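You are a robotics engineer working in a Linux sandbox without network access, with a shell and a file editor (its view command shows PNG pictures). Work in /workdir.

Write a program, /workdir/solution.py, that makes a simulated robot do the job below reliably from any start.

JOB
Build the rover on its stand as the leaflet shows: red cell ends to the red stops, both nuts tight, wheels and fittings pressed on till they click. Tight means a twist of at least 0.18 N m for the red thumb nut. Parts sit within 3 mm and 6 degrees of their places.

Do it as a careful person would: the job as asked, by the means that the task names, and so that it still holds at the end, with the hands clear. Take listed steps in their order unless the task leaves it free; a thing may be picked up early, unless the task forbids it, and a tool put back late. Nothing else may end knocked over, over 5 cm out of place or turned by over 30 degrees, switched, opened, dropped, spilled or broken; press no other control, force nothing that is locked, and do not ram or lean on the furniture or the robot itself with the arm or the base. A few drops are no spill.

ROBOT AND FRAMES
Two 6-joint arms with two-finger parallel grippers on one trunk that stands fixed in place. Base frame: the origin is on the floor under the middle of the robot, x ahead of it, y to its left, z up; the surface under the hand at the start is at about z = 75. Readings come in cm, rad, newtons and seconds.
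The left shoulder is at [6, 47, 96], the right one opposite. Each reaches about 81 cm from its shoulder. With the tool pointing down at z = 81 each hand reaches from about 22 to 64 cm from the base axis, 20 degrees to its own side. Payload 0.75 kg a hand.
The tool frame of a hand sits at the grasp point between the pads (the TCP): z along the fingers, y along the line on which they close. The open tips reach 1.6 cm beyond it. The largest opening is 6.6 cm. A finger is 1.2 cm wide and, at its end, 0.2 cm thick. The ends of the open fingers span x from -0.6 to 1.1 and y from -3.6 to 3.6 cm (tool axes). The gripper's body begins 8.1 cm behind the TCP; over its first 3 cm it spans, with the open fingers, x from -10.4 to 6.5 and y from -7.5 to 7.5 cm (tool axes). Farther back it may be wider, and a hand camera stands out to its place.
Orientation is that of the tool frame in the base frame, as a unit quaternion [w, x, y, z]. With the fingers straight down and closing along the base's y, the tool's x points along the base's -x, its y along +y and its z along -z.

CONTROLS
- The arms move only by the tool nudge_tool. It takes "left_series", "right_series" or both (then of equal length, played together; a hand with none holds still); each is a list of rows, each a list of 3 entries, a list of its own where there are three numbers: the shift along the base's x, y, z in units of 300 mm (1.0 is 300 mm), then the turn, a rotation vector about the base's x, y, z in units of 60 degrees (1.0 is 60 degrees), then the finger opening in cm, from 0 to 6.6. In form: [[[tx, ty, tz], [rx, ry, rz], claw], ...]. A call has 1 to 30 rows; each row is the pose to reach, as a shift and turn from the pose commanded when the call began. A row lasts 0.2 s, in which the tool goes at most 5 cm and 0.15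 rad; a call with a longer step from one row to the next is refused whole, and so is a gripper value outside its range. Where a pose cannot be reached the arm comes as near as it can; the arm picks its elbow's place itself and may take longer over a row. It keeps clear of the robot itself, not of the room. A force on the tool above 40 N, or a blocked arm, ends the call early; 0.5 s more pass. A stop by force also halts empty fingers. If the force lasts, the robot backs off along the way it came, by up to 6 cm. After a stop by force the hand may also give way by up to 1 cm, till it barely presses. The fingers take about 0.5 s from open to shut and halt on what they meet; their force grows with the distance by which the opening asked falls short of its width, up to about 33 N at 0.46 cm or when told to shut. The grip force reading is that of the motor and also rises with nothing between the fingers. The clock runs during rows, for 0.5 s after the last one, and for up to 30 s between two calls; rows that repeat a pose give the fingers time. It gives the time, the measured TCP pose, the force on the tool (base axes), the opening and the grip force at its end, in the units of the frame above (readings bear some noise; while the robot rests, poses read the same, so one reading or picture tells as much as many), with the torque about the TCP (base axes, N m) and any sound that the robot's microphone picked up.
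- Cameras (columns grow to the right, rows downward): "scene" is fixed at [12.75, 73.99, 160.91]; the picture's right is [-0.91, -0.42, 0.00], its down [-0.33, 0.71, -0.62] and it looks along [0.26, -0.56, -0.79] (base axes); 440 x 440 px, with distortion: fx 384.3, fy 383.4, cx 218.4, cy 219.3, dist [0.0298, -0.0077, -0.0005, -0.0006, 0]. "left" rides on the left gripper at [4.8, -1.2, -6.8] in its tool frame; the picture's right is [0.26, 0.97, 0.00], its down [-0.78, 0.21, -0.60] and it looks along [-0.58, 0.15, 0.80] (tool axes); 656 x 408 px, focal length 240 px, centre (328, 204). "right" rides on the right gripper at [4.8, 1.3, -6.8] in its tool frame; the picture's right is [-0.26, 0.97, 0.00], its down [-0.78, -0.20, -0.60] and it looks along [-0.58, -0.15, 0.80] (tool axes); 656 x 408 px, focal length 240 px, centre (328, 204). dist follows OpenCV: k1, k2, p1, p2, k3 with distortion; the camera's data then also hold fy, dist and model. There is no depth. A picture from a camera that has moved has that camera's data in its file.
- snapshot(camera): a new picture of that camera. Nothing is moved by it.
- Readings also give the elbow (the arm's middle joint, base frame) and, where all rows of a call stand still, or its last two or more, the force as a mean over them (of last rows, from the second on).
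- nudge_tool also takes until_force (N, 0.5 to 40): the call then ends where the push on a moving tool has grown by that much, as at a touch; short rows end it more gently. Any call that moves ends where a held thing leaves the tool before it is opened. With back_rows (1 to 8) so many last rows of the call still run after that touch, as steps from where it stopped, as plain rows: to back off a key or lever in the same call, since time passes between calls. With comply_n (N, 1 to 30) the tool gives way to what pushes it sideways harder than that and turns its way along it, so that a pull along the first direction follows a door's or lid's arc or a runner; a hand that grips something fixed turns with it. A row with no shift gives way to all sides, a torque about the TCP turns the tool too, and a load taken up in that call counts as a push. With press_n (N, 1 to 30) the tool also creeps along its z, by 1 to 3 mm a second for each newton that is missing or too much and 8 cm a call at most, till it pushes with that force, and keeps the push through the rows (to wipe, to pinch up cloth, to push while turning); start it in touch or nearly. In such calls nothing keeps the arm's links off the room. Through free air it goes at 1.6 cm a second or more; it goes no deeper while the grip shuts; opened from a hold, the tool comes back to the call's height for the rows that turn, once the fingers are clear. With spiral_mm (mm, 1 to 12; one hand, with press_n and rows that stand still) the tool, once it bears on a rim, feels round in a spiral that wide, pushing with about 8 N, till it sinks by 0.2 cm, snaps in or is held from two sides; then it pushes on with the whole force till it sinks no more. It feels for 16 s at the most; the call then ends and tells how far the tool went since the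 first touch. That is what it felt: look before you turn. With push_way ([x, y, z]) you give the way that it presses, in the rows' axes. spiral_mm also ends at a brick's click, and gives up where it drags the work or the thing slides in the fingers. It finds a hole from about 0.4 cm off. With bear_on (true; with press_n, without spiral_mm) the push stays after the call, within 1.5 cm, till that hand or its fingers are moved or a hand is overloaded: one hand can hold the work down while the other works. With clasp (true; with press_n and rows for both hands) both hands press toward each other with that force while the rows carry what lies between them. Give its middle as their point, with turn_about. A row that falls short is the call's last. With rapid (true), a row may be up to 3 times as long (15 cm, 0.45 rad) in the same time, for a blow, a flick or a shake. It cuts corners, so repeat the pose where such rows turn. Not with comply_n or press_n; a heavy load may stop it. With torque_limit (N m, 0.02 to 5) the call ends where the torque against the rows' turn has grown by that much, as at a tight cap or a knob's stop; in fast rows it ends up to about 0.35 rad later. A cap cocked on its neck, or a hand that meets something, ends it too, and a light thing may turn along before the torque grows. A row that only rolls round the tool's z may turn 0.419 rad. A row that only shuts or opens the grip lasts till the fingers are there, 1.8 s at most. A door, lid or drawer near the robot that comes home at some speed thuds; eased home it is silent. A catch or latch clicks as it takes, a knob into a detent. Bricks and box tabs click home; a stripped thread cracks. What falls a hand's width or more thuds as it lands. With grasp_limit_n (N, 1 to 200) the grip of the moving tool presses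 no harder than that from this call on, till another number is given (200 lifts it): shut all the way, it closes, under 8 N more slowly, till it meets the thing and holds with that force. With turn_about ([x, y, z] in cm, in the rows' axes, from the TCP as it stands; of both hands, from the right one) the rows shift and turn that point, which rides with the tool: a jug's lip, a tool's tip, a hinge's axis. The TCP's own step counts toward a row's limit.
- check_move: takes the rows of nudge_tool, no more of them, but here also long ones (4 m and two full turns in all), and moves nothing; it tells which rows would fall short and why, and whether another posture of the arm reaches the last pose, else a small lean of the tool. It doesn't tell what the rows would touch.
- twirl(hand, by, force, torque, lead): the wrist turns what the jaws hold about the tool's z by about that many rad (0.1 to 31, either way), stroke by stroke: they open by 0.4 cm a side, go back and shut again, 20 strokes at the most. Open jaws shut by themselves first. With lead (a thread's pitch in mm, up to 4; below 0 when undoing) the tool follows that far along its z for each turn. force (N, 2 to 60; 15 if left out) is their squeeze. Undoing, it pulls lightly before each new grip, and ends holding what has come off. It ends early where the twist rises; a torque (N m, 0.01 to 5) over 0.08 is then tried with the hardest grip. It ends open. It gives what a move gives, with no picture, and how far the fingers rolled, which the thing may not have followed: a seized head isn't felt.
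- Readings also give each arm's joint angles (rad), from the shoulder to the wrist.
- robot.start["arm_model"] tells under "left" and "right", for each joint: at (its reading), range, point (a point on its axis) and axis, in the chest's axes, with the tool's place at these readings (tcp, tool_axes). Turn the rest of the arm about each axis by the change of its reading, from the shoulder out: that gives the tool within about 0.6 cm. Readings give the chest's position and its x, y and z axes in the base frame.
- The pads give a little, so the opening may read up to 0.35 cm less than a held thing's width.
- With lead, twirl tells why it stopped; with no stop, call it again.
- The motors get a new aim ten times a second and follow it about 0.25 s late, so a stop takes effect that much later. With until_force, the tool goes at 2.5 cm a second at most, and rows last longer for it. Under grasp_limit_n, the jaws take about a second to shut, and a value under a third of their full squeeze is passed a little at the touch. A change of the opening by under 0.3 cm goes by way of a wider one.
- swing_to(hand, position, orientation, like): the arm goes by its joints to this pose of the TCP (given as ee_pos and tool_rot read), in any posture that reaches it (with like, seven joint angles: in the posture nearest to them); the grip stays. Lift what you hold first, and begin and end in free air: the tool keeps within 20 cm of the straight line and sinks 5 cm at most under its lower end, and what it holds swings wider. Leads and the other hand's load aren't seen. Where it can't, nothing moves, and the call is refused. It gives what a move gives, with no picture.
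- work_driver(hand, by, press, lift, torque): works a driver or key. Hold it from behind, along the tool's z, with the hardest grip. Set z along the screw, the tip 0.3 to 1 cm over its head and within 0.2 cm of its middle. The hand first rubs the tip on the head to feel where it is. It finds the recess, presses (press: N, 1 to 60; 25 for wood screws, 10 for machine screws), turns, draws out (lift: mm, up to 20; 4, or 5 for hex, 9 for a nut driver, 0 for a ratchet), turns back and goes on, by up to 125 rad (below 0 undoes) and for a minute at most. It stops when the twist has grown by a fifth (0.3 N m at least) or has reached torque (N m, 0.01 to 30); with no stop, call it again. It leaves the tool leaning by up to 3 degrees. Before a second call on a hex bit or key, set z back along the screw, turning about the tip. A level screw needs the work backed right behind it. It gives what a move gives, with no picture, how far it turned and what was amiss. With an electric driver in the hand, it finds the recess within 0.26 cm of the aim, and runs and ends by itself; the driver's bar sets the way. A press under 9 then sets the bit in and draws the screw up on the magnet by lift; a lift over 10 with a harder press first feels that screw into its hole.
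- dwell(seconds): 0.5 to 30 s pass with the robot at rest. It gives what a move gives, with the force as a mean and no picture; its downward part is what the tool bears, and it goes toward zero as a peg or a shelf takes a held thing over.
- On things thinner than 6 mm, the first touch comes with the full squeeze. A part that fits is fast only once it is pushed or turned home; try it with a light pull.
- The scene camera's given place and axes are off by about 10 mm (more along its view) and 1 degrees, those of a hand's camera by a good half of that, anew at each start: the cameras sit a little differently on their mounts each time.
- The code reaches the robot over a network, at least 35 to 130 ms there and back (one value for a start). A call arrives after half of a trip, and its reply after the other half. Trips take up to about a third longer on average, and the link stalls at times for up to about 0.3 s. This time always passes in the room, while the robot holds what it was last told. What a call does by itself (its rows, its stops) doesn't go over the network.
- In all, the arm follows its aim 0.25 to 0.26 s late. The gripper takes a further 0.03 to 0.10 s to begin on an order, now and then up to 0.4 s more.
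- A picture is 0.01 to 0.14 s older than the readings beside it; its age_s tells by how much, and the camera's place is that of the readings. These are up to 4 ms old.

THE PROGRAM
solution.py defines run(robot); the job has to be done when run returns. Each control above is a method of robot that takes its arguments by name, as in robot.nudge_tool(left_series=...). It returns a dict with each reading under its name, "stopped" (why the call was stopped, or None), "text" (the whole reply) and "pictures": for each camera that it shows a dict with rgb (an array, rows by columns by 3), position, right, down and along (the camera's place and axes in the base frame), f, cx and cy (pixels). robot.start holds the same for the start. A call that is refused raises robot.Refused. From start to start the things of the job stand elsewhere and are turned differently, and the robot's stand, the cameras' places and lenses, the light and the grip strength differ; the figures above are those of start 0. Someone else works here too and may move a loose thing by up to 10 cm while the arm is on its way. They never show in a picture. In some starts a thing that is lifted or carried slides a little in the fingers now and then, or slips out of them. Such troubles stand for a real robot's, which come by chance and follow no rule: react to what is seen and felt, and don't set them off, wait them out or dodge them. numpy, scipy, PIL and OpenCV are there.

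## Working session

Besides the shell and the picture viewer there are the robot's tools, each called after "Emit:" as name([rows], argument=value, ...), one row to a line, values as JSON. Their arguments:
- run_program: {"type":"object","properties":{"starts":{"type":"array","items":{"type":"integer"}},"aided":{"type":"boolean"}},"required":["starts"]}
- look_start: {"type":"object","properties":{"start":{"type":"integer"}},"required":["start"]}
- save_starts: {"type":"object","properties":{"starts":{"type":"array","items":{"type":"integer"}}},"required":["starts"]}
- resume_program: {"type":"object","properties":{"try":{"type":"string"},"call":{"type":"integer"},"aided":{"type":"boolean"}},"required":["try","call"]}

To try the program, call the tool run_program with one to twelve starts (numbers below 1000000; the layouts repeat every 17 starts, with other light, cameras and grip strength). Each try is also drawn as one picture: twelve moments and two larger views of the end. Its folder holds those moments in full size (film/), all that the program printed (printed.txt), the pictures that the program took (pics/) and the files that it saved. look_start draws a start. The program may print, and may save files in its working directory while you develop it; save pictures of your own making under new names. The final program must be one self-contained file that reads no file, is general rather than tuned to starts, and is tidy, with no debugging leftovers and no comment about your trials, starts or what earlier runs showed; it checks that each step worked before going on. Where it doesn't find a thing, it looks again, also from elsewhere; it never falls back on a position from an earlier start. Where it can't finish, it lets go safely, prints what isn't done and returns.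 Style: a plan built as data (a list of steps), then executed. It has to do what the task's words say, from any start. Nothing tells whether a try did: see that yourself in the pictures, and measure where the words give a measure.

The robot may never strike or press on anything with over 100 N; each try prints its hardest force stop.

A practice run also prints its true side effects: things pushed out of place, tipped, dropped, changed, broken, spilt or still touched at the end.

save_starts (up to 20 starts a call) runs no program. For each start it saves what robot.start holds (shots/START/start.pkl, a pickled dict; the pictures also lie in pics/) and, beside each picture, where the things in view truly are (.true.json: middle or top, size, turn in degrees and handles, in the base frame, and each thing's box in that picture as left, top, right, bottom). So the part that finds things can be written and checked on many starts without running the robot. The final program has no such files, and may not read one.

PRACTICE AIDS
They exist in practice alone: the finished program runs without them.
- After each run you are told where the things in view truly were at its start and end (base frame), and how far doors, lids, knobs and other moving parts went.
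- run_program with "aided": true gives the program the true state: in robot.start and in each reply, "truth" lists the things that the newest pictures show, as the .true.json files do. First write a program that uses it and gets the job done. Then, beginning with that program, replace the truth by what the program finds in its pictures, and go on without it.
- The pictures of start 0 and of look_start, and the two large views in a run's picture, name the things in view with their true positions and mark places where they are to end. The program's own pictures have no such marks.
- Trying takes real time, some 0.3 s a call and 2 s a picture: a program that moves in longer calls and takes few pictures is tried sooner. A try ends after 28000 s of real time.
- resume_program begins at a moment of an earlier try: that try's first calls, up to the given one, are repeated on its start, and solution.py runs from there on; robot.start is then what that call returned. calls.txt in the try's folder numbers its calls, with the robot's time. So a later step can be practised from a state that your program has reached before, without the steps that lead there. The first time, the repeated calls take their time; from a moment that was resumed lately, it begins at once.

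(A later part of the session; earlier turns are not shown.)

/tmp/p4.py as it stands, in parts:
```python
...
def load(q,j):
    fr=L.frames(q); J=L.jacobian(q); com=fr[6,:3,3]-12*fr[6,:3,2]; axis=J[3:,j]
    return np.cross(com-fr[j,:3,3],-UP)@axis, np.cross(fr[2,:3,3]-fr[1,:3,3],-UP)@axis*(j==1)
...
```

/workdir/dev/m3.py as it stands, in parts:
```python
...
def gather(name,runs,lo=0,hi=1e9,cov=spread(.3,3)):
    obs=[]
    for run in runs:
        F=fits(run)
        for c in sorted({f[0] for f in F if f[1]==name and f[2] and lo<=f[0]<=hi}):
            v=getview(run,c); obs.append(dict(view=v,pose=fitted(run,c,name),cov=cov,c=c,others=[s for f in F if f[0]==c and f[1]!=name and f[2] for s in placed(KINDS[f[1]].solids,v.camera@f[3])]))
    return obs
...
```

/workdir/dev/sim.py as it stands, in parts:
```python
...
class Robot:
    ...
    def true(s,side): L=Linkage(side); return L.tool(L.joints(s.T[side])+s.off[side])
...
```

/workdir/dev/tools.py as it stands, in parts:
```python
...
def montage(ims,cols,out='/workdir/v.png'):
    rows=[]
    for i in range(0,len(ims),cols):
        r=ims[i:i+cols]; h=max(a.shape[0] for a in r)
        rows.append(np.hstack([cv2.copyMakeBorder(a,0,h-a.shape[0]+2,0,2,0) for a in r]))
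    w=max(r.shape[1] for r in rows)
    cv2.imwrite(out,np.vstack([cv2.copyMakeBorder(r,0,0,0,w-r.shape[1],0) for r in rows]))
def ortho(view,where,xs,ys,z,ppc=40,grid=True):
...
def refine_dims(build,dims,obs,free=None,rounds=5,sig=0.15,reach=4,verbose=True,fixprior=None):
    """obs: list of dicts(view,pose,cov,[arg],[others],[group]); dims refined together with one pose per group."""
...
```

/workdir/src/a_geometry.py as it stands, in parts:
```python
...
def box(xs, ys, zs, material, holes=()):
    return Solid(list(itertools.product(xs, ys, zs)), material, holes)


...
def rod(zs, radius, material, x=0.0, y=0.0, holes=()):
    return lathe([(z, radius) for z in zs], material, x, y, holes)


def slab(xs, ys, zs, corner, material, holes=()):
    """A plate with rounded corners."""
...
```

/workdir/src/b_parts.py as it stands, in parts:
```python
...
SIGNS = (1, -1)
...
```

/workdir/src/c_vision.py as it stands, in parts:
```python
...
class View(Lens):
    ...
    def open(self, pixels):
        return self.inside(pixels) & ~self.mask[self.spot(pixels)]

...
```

```bash
cd /workdir; cat dev/hooks.py dev/t1.py dev/build.py dev/show.py dev/redo.py
```

```text
# ================= development hooks =================
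import pickle, sys, os, time, traceback, base64, zlib
np.set_printoptions(precision=2, suppress=True, linewidth=200)
DEV = dict(calls=0, log=open('log.txt', 'w'), pics=[], t0=time.time(), time=0)
def say(*a):
    print('[%d %.0fs]' % (DEV['calls'], DEV['time']), *a, file=DEV['log'], flush=True)
class Spy:
    def __init__(s, r): s.r = r; s.start = r.start; s.Refused = r.Refused
    def __getattr__(s, k):
        def call(**kw):
            out = getattr(s.r, k)(**kw); DEV['calls'] += 1; DEV['time'] = out.get('time_s', DEV['time']); DEV['reply'] = out
            extra = [l for l in out['text'].splitlines() if not l.startswith(('time_s', 'left_', 'right_', 'chest', 'left joints allow', 'right joints allow', 'Picture', 'picture'))][:4] if k != 'snapshot' or out.get('heard') else []
            if out.get('stopped') or extra: say('   !', k, out.get('stopped'), extra)
            with open('replies.pkl', 'ab') as f: pickle.dump((DEV['calls'], k, kw, {a: b for a, b in out.items() if a != 'pictures'}), f)
            return out
        return call
def wrap_method(cls, name, after):
    old = getattr(cls, name)
    def new(self, *a, **k):
        out = old(self, *a, **k); after(self, out, *a, **k); return out
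    setattr(cls, name, new)
_obs = World.observe
def observe(self, eye, view, thing, *a, **k):
    before = inv(eye.pose) @ thing.pose; self.last = None; out = _obs(self, eye, view, thing, *a, **k)
    if self.last is not None:
        d = step_between(before, inv(eye.pose) @ thing.pose); f, q, share = self.last
        DEV['pics'].append((DEV['calls'], thing.kind.name, out, inv(view.camera) @ f.pose, eye.side))
        if not DEV.get('quiet'): say('  see', thing.kind.name, out, 'q%.2f sh%.2f n%d' % (q, share, f.count), 'd', d[:3], (d[3:] / DEG).round(1))
    return out
World.observe = observe
def _snap(self, view):
    with open('views.pkl', 'ab') as f: pickle.dump((DEV['calls'], self.side, cv2.imencode('.png', view.rgb.clip(0, 255).astype(np.uint8))[1], view.camera, self.pose, self.gap), f)
wrap_method(Arm, 'snapshot', _snap)
wrap_method(Arm, 'jaws', lambda s, o, *a, **k: say('  jaws', s.side, a, 'gap', s.gap))
def _settle(s, o, target, tol, along=None, point=TIP): say('  settled', s.miss(target, point), (step_between(s.pose, target)[3:] / DEG).round(1), 'F', s.force)
wrap_method(Arm, 'settle', _settle)
wrap_method(Workshop, 'route', lambda s, o, t, g: say('route', t.kind.name, t.middle, o[0].side, 'grip', GRIPS[t.kind].index(o[1]), 'lean %.0f' % np.degrees(np.arccos(-o[2][2, 2])), 'relay', None if o[3] is None else o[3][:3, 3]))
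wrap_method(Workshop, 'relocate', lambda s, o, a, v, t: say('relocate', t.kind.name, o, t.middle))
class Pickler(pickle.Pickler):
    def persistent_id(s, o):
        if isinstance(o, Kind): return ('kind', o.name)
        if isinstance(o, Grip): return ('grip', [(k.name, G.index(o)) for k, G in GRIPS.items() if o in G][0])
        if isinstance(o, (Spy, View)): return ('robot' if isinstance(o, Spy) else 'none', 0)
        if isinstance(o, type) and globals().get(o.__name__) is o and o.__module__ == Kind.__module__: return ('class', o.__name__)
class Unpickler(pickle.Unpickler):
    def persistent_load(s, p):
        kinds = {k.name: k for k in globals().values() if isinstance(k, Kind)}
        return {'kind': lambda: kinds[p[1]], 'grip': lambda: GRIPS[kinds[p[1][0]]][p[1][1]], 'robot': lambda: DEV.get('robot'), 'none': lambda: None, 'class': lambda: globals()[p[1]]}[p[0]]()
def save_state(b, tag=''):
    b.world.last = None
    with open('state_%d.pkl' % DEV['calls'], 'wb') as f: Pickler(f).dump(b)
    say('STATE', tag)
def begin(robot):
    DEV['robot'] = Spy(robot)
    if RESUME is None: return Builder(DEV['robot'])
    import io
    DEV['calls'] = RESUME[0]
    b = Unpickler(io.BytesIO(zlib.decompress(base64.b64decode(RESUME[1])))).load()
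    return b
def finish():
    pickle.dump(DEV['pics'], open('fits.pkl', 'wb')); say('END real %.0fs' % (time.time() - DEV['t0']))
def things(b):
    say('things', '; '.join('%s %.1f %s' % (t.kind.name, t.credit, t.middle.round(1)) for t in b.world.things))
def rel(b, seat, thing):
    where, way = b.goal(seat); now = nearest_spin(thing.pose, where) if thing.kind.round else thing.pose
    base = b.world.of(seat.base)[0].pose; d = step_between(inv(base) @ where, inv(base) @ now)
    return 'off seat %s %s' % (base[:3, :3].T @ (thing.middle - carry(where, thing.kind.middle)), (d[3:] / DEG).round(1))
def _bear(s, o, target, *a, **k): say('  bore', s.miss(target), (step_between(s.pose, target)[3:] / DEG).round(1), 'F', s.force, 'gap', s.gap)
wrap_method(Arm, 'bear', _bear)
wrap_method(Builder, 'misfit', lambda s, o, seat, thing: say('  misfit %.2f %.2f %.1f' % (o[0], o[1], o[2] / DEG), rel(s, seat, thing)))
wrap_method(Builder, 'enter', lambda s, o, arm, seat, peck, end: say('enter', peck, o))
def run(robot):
    b = begin(robot)
    try:
        if RESUME is None:
            DEV['quiet'] = True; b.survey(); DEV['quiet'] = False; things(b)
        done = sum(t.fitted for t in b.world.things)
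        for seat in PLAN[done:LAST]:
            save_state(b, seat.name); thing = b.choose(seat)
            b.mount(seat); say('DONE', seat.name, rel(b, seat, thing))
        save_state(b, 'end')
        seat = PLAN[9]; thing = b.choose(seat); arm = b.fetch(seat, thing); b.approach(arm, seat); save_state(b, 'nut near')
    except Exception:
        say(traceback.format_exc()[-900:])
    finish()
LAST = 9
# usage: build.py [tail.py [run_folder call]]
import sys,glob,base64,zlib
s=''.join(open(f).read() for f in sorted(glob.glob('/workdir/src/*.py')))
if len(sys.argv)>1:
    res='None' if len(sys.argv)<3 else repr((int(sys.argv[3]),base64.b64encode(zlib.compress(open(f'/workdir/runs/{sys.argv[2]}/state_{sys.argv[3]}.pkl','rb').read())).decode()))
    s+='\nRESUME = '+res+'\n'+open('/workdir/dev/hooks.py').read()+open(sys.argv[1]).read()
compile(s,'solution.py','exec'); open('/workdir/solution.py','w').write(s)
# show.py run call [call...] : the pictures of those calls with the fits made in them
exec(open('/workdir/dev/tools.py').read())
def stream(p):
    with open(p,'rb') as f:
        while True:
            try: yield pickle.load(f)
            except EOFError: return
def getview(run,c,V={}):
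    if run not in V: V[run]={v[0]:v for v in stream(f'/workdir/runs/{run}/views.pkl')}
    c=min(V[run],key=lambda k:abs(k-c)); _,side,png,cam,tool,gap=V[run][c]
    v=View(dict(rgb=cv2.imdecode(png,1),f=240.2,cx=328,cy=204),cam); v.blockers=placed(fingers(gap)+knuckles(gap),tool); v.tool=tool; v.call=c; v.gap=gap
    return v
KINDS={k.name:k for k in list(globals().values()) if isinstance(k,Kind)}
if __name__=='__main__':
    run=sys.argv[1]; F=pickle.load(open(f'/workdir/runs/{run}/fits.pkl','rb')); ims=[]
    for a in sys.argv[2:]:
        raw=a[-1]=='.'; a=a.strip('.'); c,_,only=a.partition(':'); v=getview(run,int(c))
        last={f[1]+str(np.round(f[3][:3,3]/2)):f for f in F if f[0]==v.call}
        S=[s for f in last.values() if only in f[1] for s in placed(KINDS[f[1]].solids,v.camera@f[3])]
        O=[s for f in last.values() if only not in f[1] for s in placed(KINDS[f[1]].solids,v.camera@f[3])]
        ims.append(draw(v,S or [box((0,1),(0,1),(0,1),'red')],O,scale=520 if only else 0.8,crop=None if only else [0,0,656,408],text=str(v.call),raw=raw))
    montage(ims,2 if len(ims)<5 else 3)
# helpers: load a saved state, redo fits on recorded pictures
exec(open('/workdir/dev/show.py').read().split("if __name__")[0])
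class Unp(pickle.Unpickler):
    def persistent_load(s,p): return {'kind':lambda:KINDS[p[1]],'grip':lambda:GRIPS[KINDS[p[1][0]]][p[1][1]],'robot':lambda:None,'none':lambda:None,'class':lambda:globals()[p[1]]}[p[0]]()
def state(run,c): return Unp(open(f'/workdir/runs/{run}/state_{c}.pkl','rb')).load()
def fits(run): return pickle.load(open(f'/workdir/runs/{run}/fits.pkl','rb'))
def fitted(run,c,name): v=getview(run,c); return [v.camera@f[3] for f in fits(run) if f[0]==v.call and f[1]==name][-1]
```

Emit:
run_program(starts=[2])

```text
start 2: the program ran to its end; ended at 477 s after 357 calls; force stops 0; side effects: rover nut0 is still touched; picture: runs/021_start2/film.png
truly, at the start (base frame, cm): build stand middle [47.5, 20.0, 76.8], turned -90.0 degrees; orange chassis middle [47.4, 56.3, 77.4], turned -90.0 degrees; blue deck middle [50.6, 37.6, 77.7], turned -158.0 degrees; gear motor middle [48.1, -0.7, 76.6], turned -172.0 degrees; gear motor middle [48.1, -9.9, 76.6], turned -172.0 degrees; gear motor middle [42.7, -0.7, 76.6], turned -172.0 degrees; gear motor middle [42.7, -9.9, 76.6], turned -172.0 degrees; teal cell middle [48.1, -18.9, 76.3], turned -160.0 degrees; teal cell middle [42.7, -18.9, 76.3], turned -160.0 degrees; rover wheel middle [55.1, 0.8, 78.4], turned -103.0 degrees; rover wheel middle [55.1, -5.9, 78.4], turned -103.0 degrees; rover wheel middle [55.1, -12.6, 78.4], turned -103.0 degrees; rover wheel middle [55.1, -19.3, 78.4], turned -103.0 degrees; red thumb nut middle [28.1, 31.3, 75.8], turned -119.0 degrees; red thumb nut middle [34.9, 13.8, 75.8], turned 72.0 degrees; white bumper middle [32.1, 53.9, 76.7], turned -105.0 degrees
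truly, at the end (base frame, cm): orange chassis middle [46.6, 20.0, 79.8], turned -89.0 degrees; blue deck middle [47.5, 20.0, 82.2], turned -89.0 degrees; gear motor middle [41.4, 16.2, 79.5], turned -179.0 degrees; gear motor middle [53.7, 16.4, 79.4], turned -179.0 degrees; rover wheel middle [55.7, 0.5, 78.4], turned -179.0 degrees; rover wheel middle [55.6, -6.2, 78.4], turned 1.0 degrees; rover wheel middle [55.7, -12.8, 78.4], turned 2.0 degrees; rover wheel middle [55.9, -19.5, 78.4], turned -176.0 degrees; red thumb nut middle [47.5, 15.3, 83.7], turned 1.0 degrees; red thumb nut middle [34.9, 13.8, 75.8], turned 72.0 degrees; white bumper middle [36.7, 19.8, 79.6], turned -89.0 degrees; green rover board middle [35.0, 7.0, 76.1], turned -91.0 degrees; round laser scanner middle [41.9, -26.9, 76.9], turned -95.0 degrees; blue sonar sensor middle [43.1, 9.7, 75.7], turned 47.0 degrees; black aerial middle [35.6, -21.4, 79.9], turned -90.0 degrees; rover parts tray middle [45.1, -9.9, 77.0], turned -89.0 degrees
```

```bash
cd /workdir; grep -v "settled\|see .* True" runs/021_start2/log.txt | cut -c1-190 | grep -v "bore\|jaws" | tail -90
```

```text
[22 59s] things stand 4.6 [47.3 20.1 76.8]; chassis 4.3 [47.  56.5 77.6]; deck 3.8 [50.4 37.8 77.8]; bumper 2.3 [31.7 54.  76.7]; board 2.3 [34.8  7.  76. ]; nut 2.8 [27.8 31.3 75.9]; nut 4.
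[22 59s] STATE chassis
[22 59s] route chassis [46.97 56.46 77.56] left grip 0 lean 0 relay None
[43 88s]   misfit 0.73 0.01 0.6 off seat [ 0.02 -0.    0.72] [0.2 0.4 0.4]
[45 90s]   misfit 0.20 0.07 0.5 off seat [0.04 0.06 0.2 ] [0.3 0.2 0.3]
[45 90s] enter (0, 0) True
[50 94s]   misfit 0.20 0.12 0.7 off seat [0.11 0.08 0.19] [0.3 0.6 0.2]
[50 94s] DONE chassis off seat [0.03 0.01 0.01] [0.1 0.3 0.2]
[50 94s] STATE front left motor
[50 94s] route motor [42.57 -0.65 76.51] left grip 1 lean 18 relay None
[69 115s]   misfit 1.38 0.08 0.1 off seat [-0.01  0.08  1.38] [ 0.1  0.  -0.1]
[71 116s]   misfit 0.93 0.14 0.5 off seat [-0.13  0.06  0.93] [ 0.5  0.  -0.2]
[73 118s]   misfit 0.51 0.12 0.8 off seat [-0.1   0.07  0.52] [ 0.8  0.  -0.2]
[75 119s]   misfit 0.07 0.05 0.4 off seat [-0.02  0.05  0.08] [0.4 0.  0. ]
[75 119s] enter (0, 0) True
[80 124s]   see motor False q0.53 sh1.00 n158 d [0. 0. 0.] [0. 0. 0.]
[80 124s]   misfit 0.07 0.10 0.3 off seat [-0.07  0.07  0.07] [0.3 0.  0.1]
[80 124s] DONE front left motor off seat [-0.01  0.01  0.  ] [ 0. -0.  0.]
[80 124s] STATE front right motor
[80 124s] route motor [48.03 -0.67 76.52] left grip 4 lean 24 relay None
[99 151s]   misfit 1.21 0.01 0.1 off seat [-0.    0.01  1.21] [-0.1 -0.   0. ]
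[101 153s]   misfit 0.90 0.03 0.2 off seat [ 0.02 -0.02  0.9 ] [-0.2  0.  -0.1]
[103 154s]   misfit 0.41 0.11 0.5 off seat [ 0.08 -0.07  0.42] [-0.5 -0.  -0.2]
[105 155s]   misfit 0.04 0.10 0.5 off seat [ 0.03 -0.1   0.05] [-0.5  0.   0. ]
[105 155s] enter (0, 0) True
[110 160s]   misfit -0.18 0.11 0.5 off seat [ 0.05 -0.1  -0.17] [-0.1  0.   0.5]
[110 160s] DONE front right motor off seat [ 0.04 -0.01 -0.04] [ 0.2 -0.   0.3]
[110 160s] STATE rear left motor
[110 160s] route motor [42.56 -9.9  76.56] left grip 5 lean 29 relay None
[139 192s]   misfit 1.54 0.19 0.3 off seat [-0.19  0.05  1.54] [ 0.  -0.   0.3]
[141 193s]   misfit 1.08 0.11 0.4 off seat [-0.12 -0.01  1.07] [-0.3  0.   0.3]
[143 195s]   misfit 0.64 0.05 0.1 off seat [0.04 0.02 0.64] [ 0.  -0.  -0.1]
[145 196s]   misfit 0.08 0.05 0.5 off seat [ 0.05 -0.01  0.08] [-0.5  0.  -0.1]
[145 196s] enter (0, 0) True
[150 201s]   misfit -0.07 0.03 1.6 off seat [ 0.03 -0.02 -0.1 ] [-1.6  0.  -0.1]
[150 201s] DONE rear left motor off seat [ 0.02 -0.01 -0.03] [-0.5 -0.  -0.1]
[150 201s] STATE rear right motor
[150 201s] route motor [47.95 -9.91 76.7 ] left grip 8 lean 37 relay None
[172 232s]   misfit 1.30 0.01 0.2 off seat [-0.01  0.01  1.3 ] [ 0.  -0.  -0.2]
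[174 234s]   misfit 1.11 0.06 0.0 off seat [-0.05  0.04  1.11] [0. 0. 0.]
[176 235s]   misfit 0.63 0.07 0.4 off seat [-0.06  0.01  0.63] [0.3 0.  0.3]
[178 237s]   misfit 0.14 0.06 0.2 off seat [-0.05 -0.03  0.14] [-0.2  0.   0. ]
[178 237s] enter (0, 0) True
[183 241s]   misfit -0.08 0.01 1.0 off seat [ 0.   -0.   -0.08] [ 0.4 -0.   0.9]
[183 241s] DONE rear right motor off seat [ 0.    0.02 -0.05] [0.4 0.  0.5]
[183 241s] STATE front cell
[183 241s] route cell [ 42.64 -19.01  76.23] right grip 5 lean 14 relay [39.75 -2.26 76.3 ]
[199 270s] route cell [42.68 -0.4  76.5 ] left grip 1 lean 15 relay None
[220 306s]   misfit 1.00 0.07 0.3 off seat [-0.03  0.06  1.  ] [ 0.1 -0.   0.3]
[222 307s]   misfit 0.57 0.12 0.4 off seat [-0.08  0.09  0.57] [0.3 0.  0.2]
[224 309s]   misfit 0.14 0.11 0.4 off seat [-0.06  0.09  0.14] [0.4 0.  0.1]
[224 309s] enter (0, 0) True
[229 313s]   misfit 0.04 0.06 0.3 off seat [0.05 0.04 0.04] [ 0.2 -0.  -0.3]
[229 313s] DONE front cell off seat [0.05 0.02 0.01] [ 0.1 -0.  -0.2]
[229 313s] STATE rear cell
[229 313s] route cell [ 48.12 -19.05  76.09] right grip 1 lean 13 relay [39.31 -0.63 76.3 ]
[244 339s] route cell [42.54 -0.43 76.64] left grip 1 lean 19 relay None
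[268 374s]   misfit 0.93 0.07 0.3 off seat [0.05 0.05 0.93] [ 0.1 -0.  -0.2]
[270 376s]   misfit 0.44 0.09 0.3 off seat [ 0.09 -0.02  0.44] [-0.2 -0.   0.1]
[272 377s]   misfit 0.04 0.08 0.3 off seat [ 0.02 -0.08  0.04] [-0.2 -0.   0.3]
[272 377s] enter (0, 0) True
[277 382s]   misfit -0.00 0.01 0.3 off seat [-0.   -0.01 -0.  ] [-0.2 -0.  -0.2]
[277 382s] DONE rear cell off seat [-0.   -0.01  0.  ] [-0.1  0.  -0.1]
[277 382s] STATE bumper
[277 382s] route bumper [31.64 53.92 76.67] left grip 1 lean 3 relay None
[299 408s]   misfit 0.77 0.03 0.7 off seat [-0.   -0.02  0.77] [0.1 0.6 0.4]
[301 409s]   misfit 0.23 0.03 0.4 off seat [0.01 0.03 0.23] [-0.1  0.2  0.4]
[301 409s] enter (0, 0) True
[303 412s]    ! nudge_tool None ['heard: snap']
[307 415s]   misfit -0.05 0.03 1.2 off seat [ 0.02  0.03 -0.06] [-0.1  1.2  0.1]
[307 415s] DONE bumper off seat [ 0.02  0.01 -0.01] [-0.   0.5  0. ]
[307 415s] STATE deck
[307 415s] route deck [50.31 37.75 77.76] left grip 0 lean 0 relay None
[335 447s]   misfit 0.70 0.06 0.6 off seat [-0.05  0.04  0.7 ] [-0.6  0.2  0. ]
[337 448s]   misfit 0.25 0.09 0.2 off seat [-0.08  0.05  0.25] [-0.2  0.2 -0. ]
[337 448s] enter (0, 0) True
[342 453s]   misfit 0.11 0.10 0.1 off seat [-0.05 -0.08  0.11] [-0.1 -0.  -0.1]
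[342 453s] DONE deck off seat [-0.03 -0.04  0.02] [-0.1 -0.  -0.1]
[342 453s] STATE end
[342 453s] route nut [27.76 31.23 75.83] left grip 2 lean 10 relay None
[357 476s] STATE nut near
[357 476s] END real 654s
```

View /workdir/runs/021_start2/film.png

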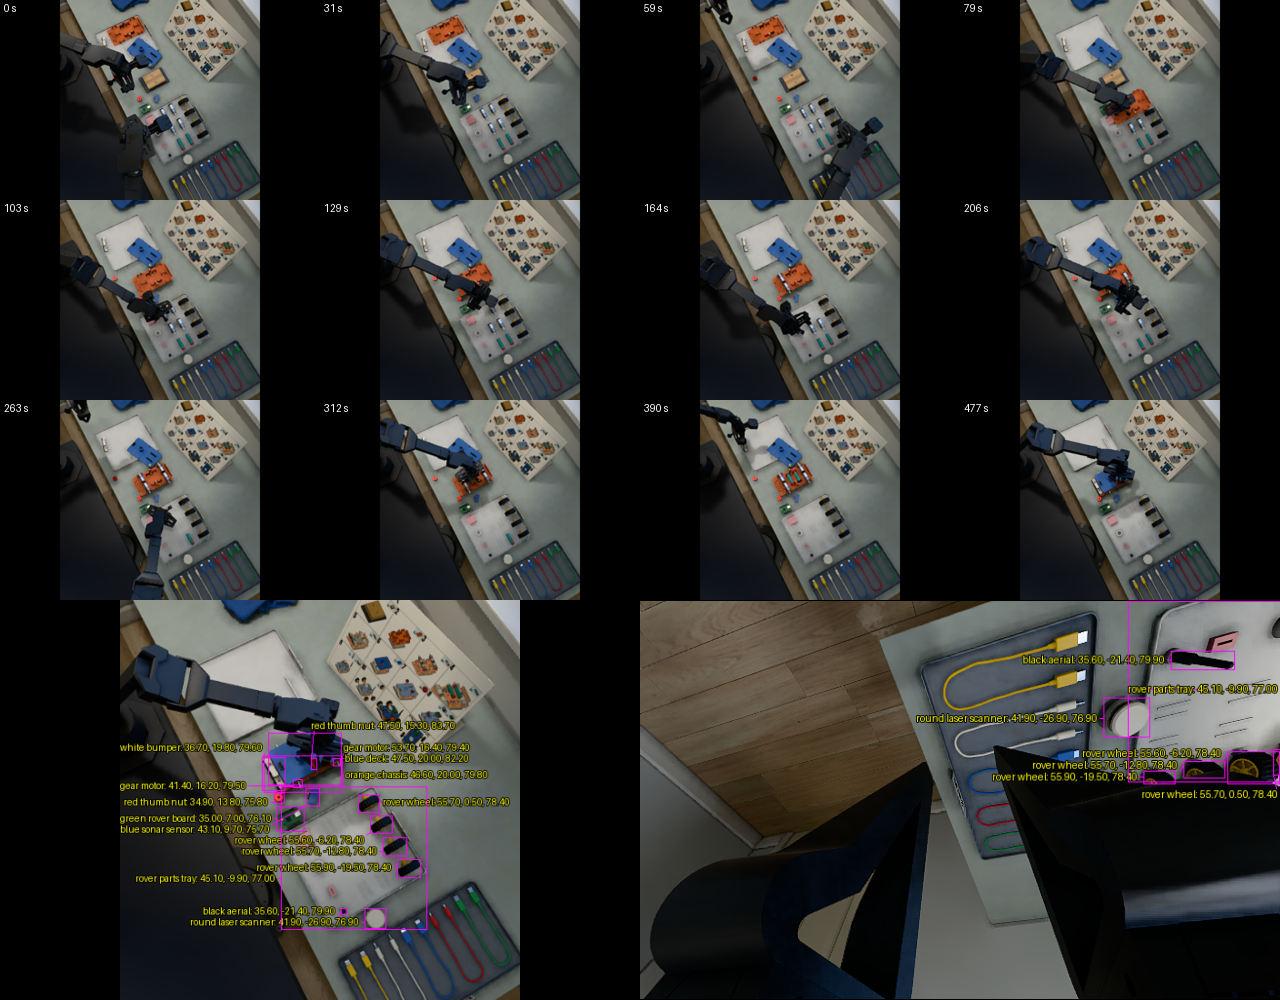

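```bash
cd /workdir; sed -n '/STATE deck/,$p' runs/021_start2/log.txt | grep -v settled | cut -c1-150 | head -90; python dev/show.py 021_start2 357. 357 342. 342
```

```text
[307 415s] STATE deck
[307 415s] route deck [50.31 37.75 77.76] left grip 0 lean 0 relay None
[309 418s]   see deck True q1.31 sh0.86 n386 d [0.15 0.03 0.02] [-0.1 -0.2 -0.1]
[311 420s]   see deck True q1.30 sh0.83 n406 d [ 0.02  0.   -0.  ] [ 0. -0. -0.]
[316 426s]   jaws left (0,) gap 2.53
[319 431s]   see chassis True q0.93 sh0.27 n170 d [-0.    0.01 -0.02] [ 0.  0. -0.]
[319 431s]   see deck True q1.20 sh0.68 n476 d [ 0.04 -0.07 -0.01] [-0.1 -0.1  0.1]
[321 434s]   see deck True q1.25 sh0.69 n470 d [ 0.  0. -0.] [0.1 0.  0. ]
[323 436s]   see deck True q1.20 sh0.69 n474 d [-0.01 -0.01  0.  ] [-0.2 -0.2 -0. ]
[325 437s]   see deck True q1.20 sh0.69 n470 d [0. 0. 0.] [0.1 0.2 0. ]
[334 447s]   bore [-0.08  0.02 -0.1 ] [-0.   0.3  0. ] F [ 0.3  0.1 -0.1] gap 2.53
[335 447s]   see deck True q1.19 sh0.69 n468 d [-0.02 -0.   -0.01] [-0.1 -0.5 -0.1]
[335 447s]   misfit 0.70 0.06 0.6 off seat [-0.05  0.04  0.7 ] [-0.6  0.2  0. ]
[336 448s]   bore [-0.08  0.02 -0.11] [-0.1  0.2  0.1] F [-0.2 -0.1  1. ] gap 2.53
[337 448s]   see deck True q1.20 sh0.68 n463 d [0. 0. 0.] [0. 0. 0.]
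[337 448s]   misfit 0.25 0.09 0.2 off seat [-0.08  0.05  0.25] [-0.2  0.2 -0. ]
[337 448s] enter (0, 0) True
[338 450s]   bore [-0.07  0.03 -0.2 ] [-0.1  0.1  0. ] F [-0.2  0.2  3.3] gap 2.53
[340 452s]   jaws left (3.76,) gap 3.81
[342 453s]   see chassis True q0.63 sh0.83 n215 d [0.02 0.04 0.02] [-0.1  0.  -0. ]
[342 453s]   see deck True q1.11 sh0.80 n426 d [0.03 0.06 0.03] [-0.1  0.3 -0.1]
[342 453s]   misfit 0.11 0.10 0.1 off seat [-0.05 -0.08  0.11] [-0.1 -0.  -0.1]
[342 453s] DONE deck off seat [-0.03 -0.04  0.02] [-0.1 -0.  -0.1]
[342 453s] STATE end
[342 453s] route nut [27.76 31.23 75.83] left grip 2 lean 10 relay None
[345 460s]   see nut True q1.01 sh1.00 n65 d [-0.05  0.05  0.04] [-1.4  0.5  0.7]
[347 462s]   see nut True q0.84 sh1.00 n70 d [ 0.03 -0.03  0.04] [0.7 1.  1. ]
[352 468s]   jaws left (0,) gap 2.46
[355 475s]   see deck True q1.14 sh0.60 n329 d [ 0.   -0.   -0.05] [0.1 0.1 0. ]
[355 475s]   see nut True q0.63 sh1.00 n84 d [-0.01 -0.04  0.07] [1.5 3.  0.6]
[357 476s]   see deck True q1.09 sh0.62 n339 d [-0.    0.01 -0.02] [ 0.   0.1 -0. ]
[357 476s]   see nut True q0.64 sh1.00 n85 d [-0.   -0.01  0.02] [ 0.7  0.3 -0.9]
[357 476s] STATE nut near
[357 476s] END real 654s
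```

View /workdir/v.png

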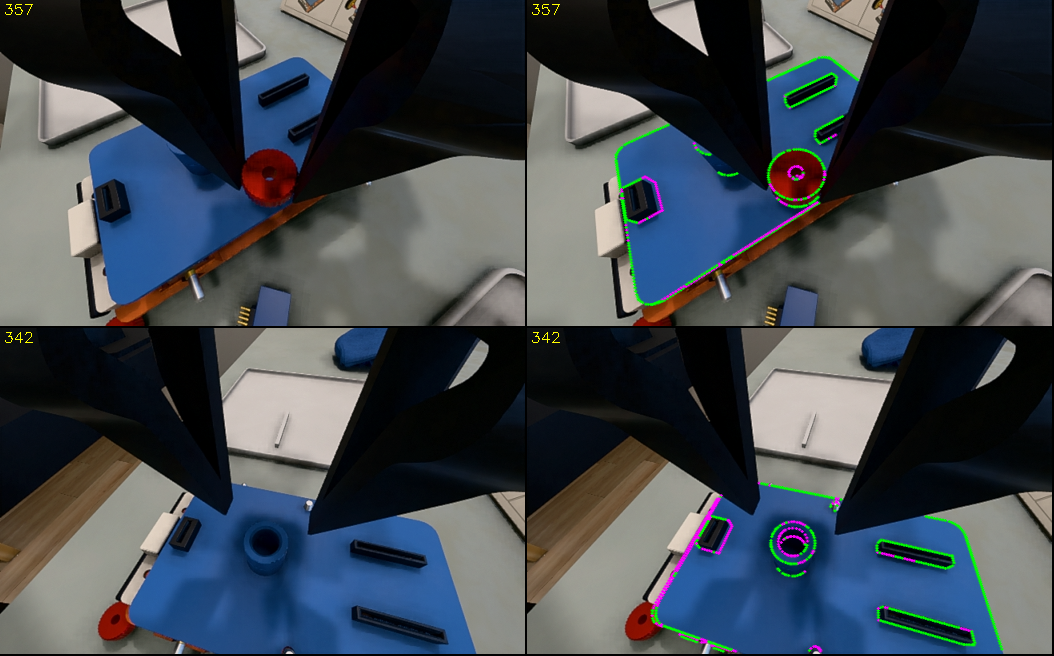

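```bash
cd /workdir; cat dev/m3.py dev/tools.py; sed -n 1,60p dev/m2.py
```

```text
exec(open('/workdir/dev/redo.py').read())
def gather(name,runs,lo=0,hi=1e9,cov=spread(.3,3)):
    obs=[]
    for run in runs:
        F=fits(run)
        for c in sorted({f[0] for f in F if f[1]==name and f[2] and lo<=f[0]<=hi}):
            v=getview(run,c); obs.append(dict(view=v,pose=fitted(run,c,name),cov=cov,c=c,others=[s for f in F if f[0]==c and f[1]!=name and f[2] for s in placed(KINDS[f[1]].solids,v.camera@f[3])]))
    return obs
if __name__=='__main__':
    D=dict(x0=-.8,x1=.9,W=4.8,H=1.36,hr=.32,hy=2.8,b0=-.63,b1=.81,bw=1.58,bh=2.7,sx=.95,sz=.75,sr=.45,sw=4.75,se=4.4,lz=2.15,ly=.8,lr=.42,lx=1.02)
    def build(d):
        holes=[rod((0,d['H']),d['hr'],"open",0,d['hy']*s) for s in SIGNS]
        lamps=[rod((d['b1'],d['lx']),d['lr'],"yellow").at(shift(0,d['ly']*s,d['lz'])@LYING) for s in SIGNS]
        strip=lathe([(-d['sw'],.2),(-d['se'],d['sr']),(d['se'],d['sr']),(d['sw'],.2)],"black").at(shift(d['sx'],0,d['sz'])@rot_x(PI/2))
        return [slab((d['x0'],d['x1']),(-d['W'],d['W']),(0,d['H']),0.4,"white",holes),slab((d['b0'],d['b1']),(-d['bw'],d['bw']),(d['H'],d['bh']),0.15,"white"),strip,*lamps]
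    obs=gather('bumper',['015_start2','016_start2','019_start2'])+gather('bumper',['014_start2'],0,22)
    sig={k:.15 for k in D}; sig['hy']=.005
    D=refine_dims(build,D,obs,sig=sig,rounds=7,reach=6)
    montage([draw(o['view'],placed(build(D),o['pose']),o['others'],scale=500) for o in obs[1:6:2]],3)
import sys,glob,pickle,json,os,time
for _f in sorted(glob.glob('/workdir/src/*.py')): exec(compile(open(_f).read(),_f,'exec'),globals())
np.set_printoptions(precision=2,suppress=True,linewidth=170)
def campose(p): return pose(p['position'],Rotation.from_matrix(np.array([p['right'],p['down'],p['along']]).T).as_matrix())
def draw(view,solids,others=(),scale=2,crop=None,text='',raw=False,ev=True):
    im=np.clip(view.rgb,0,255).astype(np.uint8)[:,:,::-1]
    o=Outline(view,solids,others,spacing=3,most=1500)
    if crop is None:
        if o.count: lo=o.pixels.min(0)-14; hi=o.pixels.max(0)+14
        else: lo,hi=np.array([0,0]),np.array([656,408])
        crop=[int(max(0,lo[0])),int(max(0,lo[1])),int(min(656,hi[0])),int(min(408,hi[1]))]
    if scale>50: scale=min(scale/(crop[2]-crop[0]),0.75*scale/(crop[3]-crop[1]))
    im=cv2.resize(im[crop[1]:crop[3],crop[0]:crop[2]],None,fx=scale,fy=scale,interpolation=cv2.INTER_CUBIC)
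    if not raw and o.count:
        s,e=o.evidence(3); good=match(s,e,np.zeros(o.count),1.)[2]
        for p,g in zip(o.pixels,good):
            q=((p-crop[:2]+0.5)*scale-0.5)*16
            cv2.circle(im,(int(q[0]),int(q[1])),14,(0,255,0) if g>0.3 else (255,0,255),-1,cv2.LINE_AA,4)
    im=im[::-1,::-1].copy(); cv2.putText(im,text,(3,14),0,0.5,(0,255,255),1)
    return im
def montage(ims,cols,out='/workdir/v.png'):
    rows=[]
    for i in range(0,len(ims),cols):
        r=ims[i:i+cols]; h=max(a.shape[0] for a in r)
        rows.append(np.hstack([cv2.copyMakeBorder(a,0,h-a.shape[0]+2,0,2,0) for a in r]))
    w=max(r.shape[1] for r in rows)
    cv2.imwrite(out,np.vstack([cv2.copyMakeBorder(r,0,0,0,w-r.shape[1],0) for r in rows]))
def ortho(view,where,xs,ys,z,ppc=40,grid=True):
    X,Y=np.meshgrid(np.arange(xs[0],xs[1],1/ppc),np.arange(ys[1],ys[0],-1/ppc))
    px=view.project(carry(where,np.stack([X,Y,np.full_like(X,z)],-1))).astype(np.float32)
    im=np.clip(cv2.remap(view.rgb,px[...,0],px[...,1],cv2.INTER_CUBIC),0,255).astype(np.uint8)[:,:,::-1].copy()
    if grid:
        for x in range(int(np.ceil(xs[0])),int(xs[1])+1):
            for y in range(int(np.ceil(ys[0])),int(ys[1])+1):
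                cv2.circle(im,(int(round((x-xs[0])*ppc)),int(round((ys[1]-y)*ppc))),2 if x==0 or y==0 else 1,(0,255,0),-1)
            cv2.putText(im,str(x),(int((x-xs[0])*ppc)-5,10),0,0.35,(0,255,255),1)
        for y in range(int(np.ceil(ys[0])),int(ys[1])+1): cv2.putText(im,str(y),(0,int((ys[1]-y)*ppc)+4),0,0.35,(0,255,255),1)
    return im
def q2T(p,q): return pose(p,Rotation.from_quat([q[1],q[2],q[3],q[0]]).as_matrix())
def refine_dims(build,dims,obs,free=None,rounds=5,sig=0.15,reach=4,verbose=True,fixprior=None):
    """obs: list of dicts(view,pose,cov,[arg],[others],[group]); dims refined together with one pose per group."""
    names=list(free or dims); d0=dict(dims); dims=dict(dims)
    for it in range(rounds):
        n=len(names); groups={}
        for i,o in enumerate(obs): groups.setdefault(o.get('group',i),[]).append(o)
        H=np.diag([1/(sig[k] if isinstance(sig,dict) else sig)**2 for k in names]); b=H@np.array([d0[k]-dims[k] for k in names]); cache={}; store=[]; sc=[]
        for g in groups.values():
            A=np.zeros((n+6,n+6)); r=np.zeros(n+6)
            for o in g:
                key=o.get('arg')
                if key not in cache:
                    mk=(lambda d:build(d,key)) if key is not None else build
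                    base=mk(dims); flat=lambda S:np.concatenate([s.corners for s in S]+[h.corners for s in S for h in s.holes])
                    c0=flat(base); cache[key]=(base,np.stack([(flat(mk({**dims,k:dims[k]+1e-3}))-c0)/1e-3 for k in names],-1) if names else np.zeros((len(c0),3,0)))
                base,D=cache[key]; body=placed(base,o['pose']); v=o['view']
                ol=Outline(v,body,o.get('others',()),most=900)
                if ol.count<8: continue
                eye=v.camera[:3,3]; idx=[]; off=0
                for s,cut in [(s,False) for s in body]+[(h,True) for s in body for h in s.holes]:
                    f=s.planes[:,:3]@eye+s.planes[:,3]>0; a_,b_=f[s.edges[:,2]],f[s.edges[:,3]]
                    keep=s.sharp if cut else (s.sharp&(a_|b_))|(a_!=b_)
                    idx.append(s.edges[keep,:2]+off); off+=len(s.corners)
                idx=np.concatenate(idx)[ol.line]; C=np.concatenate([s.corners for s in body]+[h.corners for s in body for h in s.holes])
                t=(np.linalg.norm(ol.points-C[idx[:,0]],axis=1)/np.linalg.norm(C[idx[:,1]]-C[idx[:,0]],axis=1))[:,None,None]
                dP=D[idx[:,0]]*(1-t)+D[idx[:,1]]*t
                J=ol.slopes(o['pose'][:3,3]); Jd=np.einsum('ni,nik->nk',J[:,:3]@o['pose'][:3,:3],dP)
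                s_,e_=ol.evidence(reach+3); wd=max(0.8,reach*0.6*0.65**it)
                sure,offs,bst=match(s_,e_,np.zeros(ol.count),wd); sc.append(match(s_,e_,np.zeros(ol.count),1.)[2]@ol.weight/ol.weight.sum())
                JJ=np.c_[Jd,J]; W=sure*ol.weight*0.3/0.5**2
                A+=(JJ*W[:,None]).T@JJ; r+=JJ.T@(W*offs)
            P=np.linalg.inv(g[0]['cov']); g[0].setdefault('pose0',g[0]['pose'])
            A[n:,n:]+=P; r[n:]-=P@step_between(g[0]['pose0'],g[0]['pose'])
            K=np.linalg.inv(A[n:,n:]); H+=A[:n,:n]-A[:n,n:]@K@A[n:,:n]; b+=r[:n]-A[:n,n:]@K@r[n:]; store.append((g,K,A[n:,:n],r[n:]))
        x=np.linalg.solve(H,b) if n else np.zeros(0)
        for k,v in zip(names,x): dims[k]=dims[k]+v
        for g,K,B,r in store:
            new=moved(g[0]['pose'],K@(r-B@x))
            for o in g: o['pose']=new
    if verbose and n:
        sd=np.sqrt(np.diag(np.linalg.inv(H)))
        print('score %.2f'%np.mean(sc),' '.join('%s=%.3f%s'%(k,dims[k],'' if s<0.02 else '(%.2f)'%s) for k,s in zip(names,sd)))
    return dims
def loadstart(s): return pickle.load(open(f'/workdir/shots/{s}/start.pkl','rb'))
exec(open('/workdir/dev/redo.py').read())
run='015_start2'; b=state(run,247); ch=b.world.of(CHASSIS)[0]; R=b.world.riders(ch)
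bad=[r for r in R if r.kind is MOTOR and abs(r.local[2,2])>0.1][0]
D=dict(rc=1.18,rn=1.22,rg=1.25,z1=.42,z2=3.1,z3=5.2,rb=.38,z4=5.42,rs=.28,z5=6.8,h=1.65,cr=.9,c1=5.45,c2=6.39,cb=.42,ch=1.3,
  sr=.29,s1=3.7,s2=3.92,st=.2,pr=.7,ph=2.95,gr=.3,g1=1.3,g2=1.56,gt=.15,gx=10.5,gy=2.8,front=11.4,rear=9.49,W=5.8,T=.4,w0=9.22,w1=9.5,wh=2.92,wy=4.,
  dv=.19,dh=1.6,bx=1.33,bo=1.65,bh=2.1,ey=5.56,sy=3.35,so=3.68,
  **{f'{a}{i}':0. for a in 'xy' for i in range(6)})
def motor(d): return [rod((0,d['z1']),d['rc'],"black"),rod((d['z1'],d['z2']),d['rn'],"metal"),rod((d['z2'],d['z3']),d['rg'],"steel"),rod((d['z3'],d['z4']),d['rb'],"steel"),rod((d['z4'],d['z5']),d['rs'],"metal")]
def cell(d): return [rod((0,d['c1']),d['cr'],"teal"),rod((d['c1'],d['c2']),d['cr'],"red"),rod((d['c2'],6.5),d['cb'],"metal")]
def chassis(d):
    T=d['T']; S=[slab((-d['rear'],d['front']),(-d['W'],d['W']),(0,T),1.0,"orange")]
    for a in SIGNS:
        S+=[box((d['w0']*a,d['w1']*a),(-d['wy'],d['wy']),(T,d['wh']),"orange"),rod((T,d['ph']),d['pr'],"orange",0,4.7*a),lathe([(d['ph'],d['sr']),(d['s1'],d['sr']),(d['s2'],d['st'])],"metal",0,4.7*a),
            lathe([(T,d['gr']),(d['g1'],d['gr']),(d['g2'],d['gt'])],"orange",d['gx'],d['gy']*a),box((6.2*a-d['bx'],6.2*a+d['bx']),(-d['dv'],d['dv']),(T,d['dh']),"orange")]
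        for b in SIGNS:
            S.append(guide((2*a-1.23,2*a+1.23),(d['sy']*b,d['so']*b),(T,2.1),"red" if a==b else "black",lead_y=0.12))
            for c in SIGNS:
                xs=(6.2*a+d['bx']*c,6.2*a+d['bo']*c)
                S+=[guide(xs,(d['dv']*b,b),(T,d['bh']),"orange",0.12),guide(xs,(4.6*b,d['ey']*b),(T,d['bh']),"orange",0.12),guide((6.2*a+0.41*c,xs[1]),(d['ey']*b,d['W']*b),(T,d['bh']+.02),"orange",0.12,0.12),guide((2*a+0.98*c,2*a+1.23*c),(2.41*b,d['sy']*b),(T,1.46),"black",0.1)]
    return S
def build(d,n):
    if n=='motor': return motor(d)
    if n=='cell': return cell(d)
    S=chassis(d)
    for i,(a,b) in enumerate(CORNERS.values()):
        if i<n and i!=1: S+=placed(motor(d),across(6.2*a+d[f'x{i}'],0.275*b+d[f'y{i}'],d['h'],b))
    for i,s in ((4,1),(5,-1)):
        if i<n: S+=placed(cell(d),across(2*s+d[f'x{i}'],-3.25*s+d[f'y{i}'],d['ch'],s))
    return S
obs=[]; F=fits(run); ends=[72,93,113,147,198,247]
for c in sorted({f[0] for f in F if f[1]=='chassis' and f[2] and f[0]<262}):
    v=getview(run,c); n=sum(c>=e for e in ends); P=fitted(run,c,'chassis'); O=placed(MOTOR.solids,P@bad.local) if n>1 else []
    for f in F:
        if f[0]==c and f[1]!='chassis' and c not in ends:
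            O+=placed(KINDS[f[1]].solids,v.camera@f[3])
            if f[1] in('motor','cell') and len(obs)%3==0: obs.append(dict(view=v,pose=v.camera@f[3],cov=spread(.3,3),arg=f[1]))
    obs.append(dict(view=v,pose=P,cov=spread(.3,3),arg=n,others=O,c=c))
for f in F:
    if f[1] in('motor','cell') and f[2] and not any(g[0]==f[0] and g[1]=='chassis' for g in F): v=getview(run,f[0]); obs.append(dict(view=v,pose=v.camera@f[3],cov=spread(.3,3),arg=f[1]))
print(len(obs)); sig={k:.1 for k in D}; sig['z3']=.03; sig['T']=.02
D=refine_dims(build,D,obs,sig=sig,rounds=4); pickle.dump(D,open('/tmp/m2.pkl','wb'))
montage([draw(o['view'],placed(build(D,o['arg']),o['pose']),o['others'],scale=760) for o in obs if o.get('c') in (147,257)],2)
```

```bash
cd /workdir; cat > dev/m4.py <<'EOF'
exec(open('/workdir/dev/m3.py').read().split("if __name__")[0])
D=dict(L=9.5,R=9.5,W=5.6,T=.3,hr=.34,h0=-7.62,h1=-3.22,hy0=1.73,hy1=2.31,hz=1.08,mx=2.4,mr=1.28,mz=2.84,mi=.85,md=1.64,s0=7.39,s1=8.81,sy=1.07,sz=1.2,ax=-8.27,ay=4.5,ar=.69,az=1.45,ai=.43)
def build(d):
    T=d['T']; holes=[rod((0,T),d['hr'],"open",0,4.7*s) for s in SIGNS]
    headers=[box((d['h0'],d['h1']),(d['hy0']*s,d['hy1']*s),(T,d['hz']),"black") for s in SIGNS]
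    return [slab((-d['R'],d['L']),(-d['W'],d['W']),(0,T),1.0,"blue",holes),*headers,rod((T,d['mz']),d['mr'],"blue",d['mx'],0,[rod((d['md'],d['mz']),d['mi'],"open",d['mx'],0)]),
      box((d['s0'],d['s1']),(-d['sy'],d['sy']),(T,d['sz']),"slate"),rod((T,d['az']),d['ar'],"yellow",d['ax'],d['ay'],[rod((T,d['az']),d['ai'],"open",d['ax'],d['ay'])])]
obs=gather('deck',['021_start2'])
print([o['c'] for o in obs])
sig={k:.12 for k in D}; sig['W']=.01; sig['T']=.02; sig['L']=sig['R']=.02
D=refine_dims(build,D,obs,sig=sig,rounds=7,reach=5)
ims=[]
for c,xs,ys,z in ((357,(6.5,10),(-2,2),1.2),(342,(0.5,4.5),(-2,2),2.84),(342,(-8.5,-2.5),(-3,3),1.08),(311,(6.5,10),(-2,2),1.2),(311,(-10,-6.5),(2.5,6),1.45),(335,(-10,-6.5),(2.5,6),1.45)):
    o=[o for o in obs if o['c']==c][0]; im=ortho(o['view'],o['pose'],xs,ys,z,ppc=int(340/(xs[1]-xs[0]))); ims.append((255*(im/255.)**0.55).astype(np.uint8))
montage(ims,3)
EOF
python dev/m4.py
```

```text
[7, 9, 11, 14, 309, 311, 319, 321, 323, 325, 335, 337, 342, 355, 357]
score 0.69 L=9.511 R=9.498 W=5.606 T=0.219 hr=0.351 h0=-7.596 h1=-3.233 hy0=1.759 hy1=2.280 hz=1.079 mx=2.414 mr=1.289 mz=2.734 mi=0.814 md=1.712(0.03) s0=7.663 s1=8.807 sy=1.077 sz=1.112 ax=-8.203(0.04) ay=4.488(0.04) ar=0.654(0.03) az=1.451(0.08) ai=0.382(0.05)
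```

View /workdir/v.png

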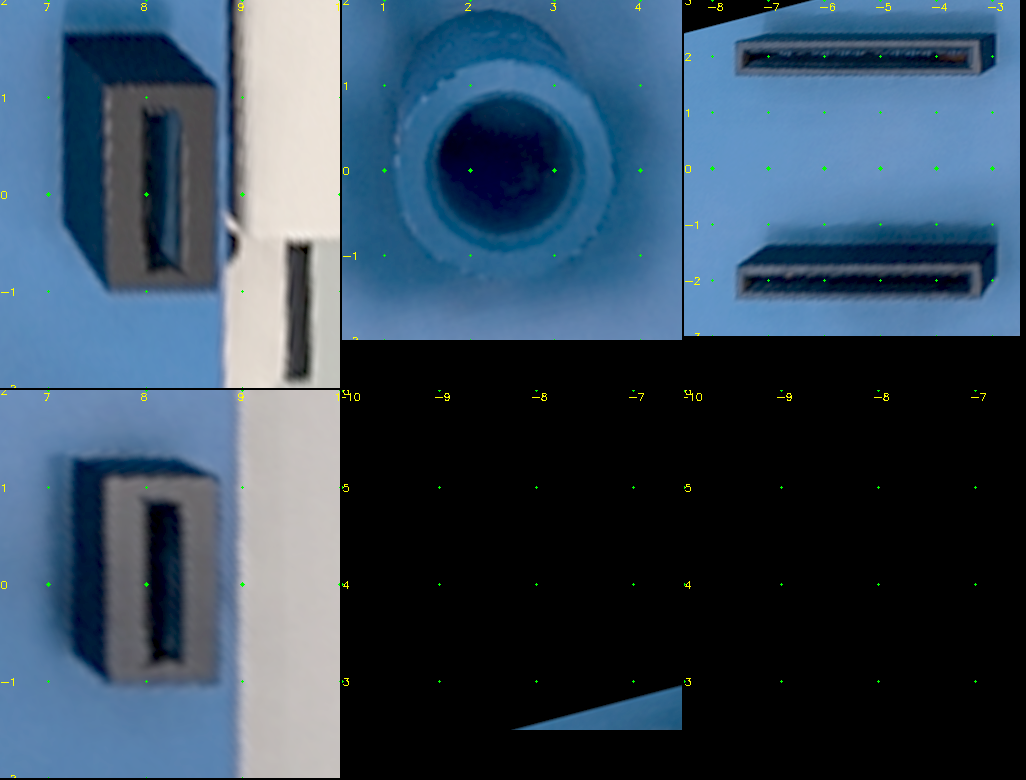

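```bash
cd /workdir; python - <<'EOF'
import json,glob
seen={}
for f in sorted(glob.glob('shots/*/pics/*.true.json')+glob.glob('shots/*/*.true.json')+glob.glob('runs/*/pics/*.true.json')+glob.glob('start0/pics/*.true.json')+glob.glob('pics/*.true.json')):
    d=json.load(open(f)); L=d if isinstance(d,list) else d.get('things',d)
    for t in L:
        n=t.get('name'); seen.setdefault(n,[]).append(t)
for n,v in seen.items(): print(n,len(v),{k:x for k,x in v[0].items() if k not in('name','box')})
EOF
ls runs/021_start2 runs/021_start2/pics | head -30
```

```text
build stand 102 {'centre': [53.2, 13.3, 76.8], 'size': [10.0, 15.0, 3.6], 'yaw': -72.0, 'tilt': 0, 'foot_top_z': [75.0, 78.6]}
orange chassis 102 {'centre': [47.2, 56.1, 77.4], 'size': [11.6, 20.9, 4.0], 'yaw': -87.0, 'tilt': 0, 'foot_top_z': [75.4, 79.4]}
blue deck 102 {'centre': [49.5, 39.5, 77.7], 'size': [11.2, 19.0, 3.0], 'yaw': 96.0, 'tilt': 0, 'foot_top_z': [76.2, 79.2]}
gear motor 408 {'centre': [48.1, -0.7, 76.6], 'size': [2.5, 2.5, 6.8], 'yaw': -173.0, 'tilt': 90, 'foot_top_z': [75.4, 77.9]}
teal cell 204 {'centre': [48.1, -18.9, 76.3], 'size': [1.8, 1.8, 6.5], 'yaw': -161.0, 'tilt': 90, 'foot_top_z': [75.4, 77.2]}
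rover wheel 408 {'centre': [55.1, 0.8, 78.4], 'size': [5.9, 5.9, 3.4], 'yaw': -104.0, 'tilt': 90, 'foot_top_z': [75.4, 81.3]}
red thumb nut 204 {'centre': [28.7, 31.0, 75.8], 'size': [2.6, 2.6, 1.6], 'yaw': 156.0, 'tilt': 0, 'foot_top_z': [75.0, 76.6]}
white bumper 102 {'centre': [32.8, 55.4, 76.7], 'size': [9.6, 2.2, 2.7], 'yaw': -87.0, 'tilt': 0, 'foot_top_z': [75.4, 78.1]}
runs/021_start2:
calls.txt
film
film.png
fits.pkl
log.txt
pics
printed.txt
replies.pkl
solution.py
state_110.pkl
state_150.pkl
state_183.pkl
state_22.pkl
state_229.pkl
state_277.pkl
state_307.pkl
state_342.pkl
state_357.pkl
state_50.pkl
state_80.pkl
views.pkl

runs/021_start2/pics:
000_left.json
000_left.png
000_right.json
000_right.png
000_scene.json
000_scene.png
```

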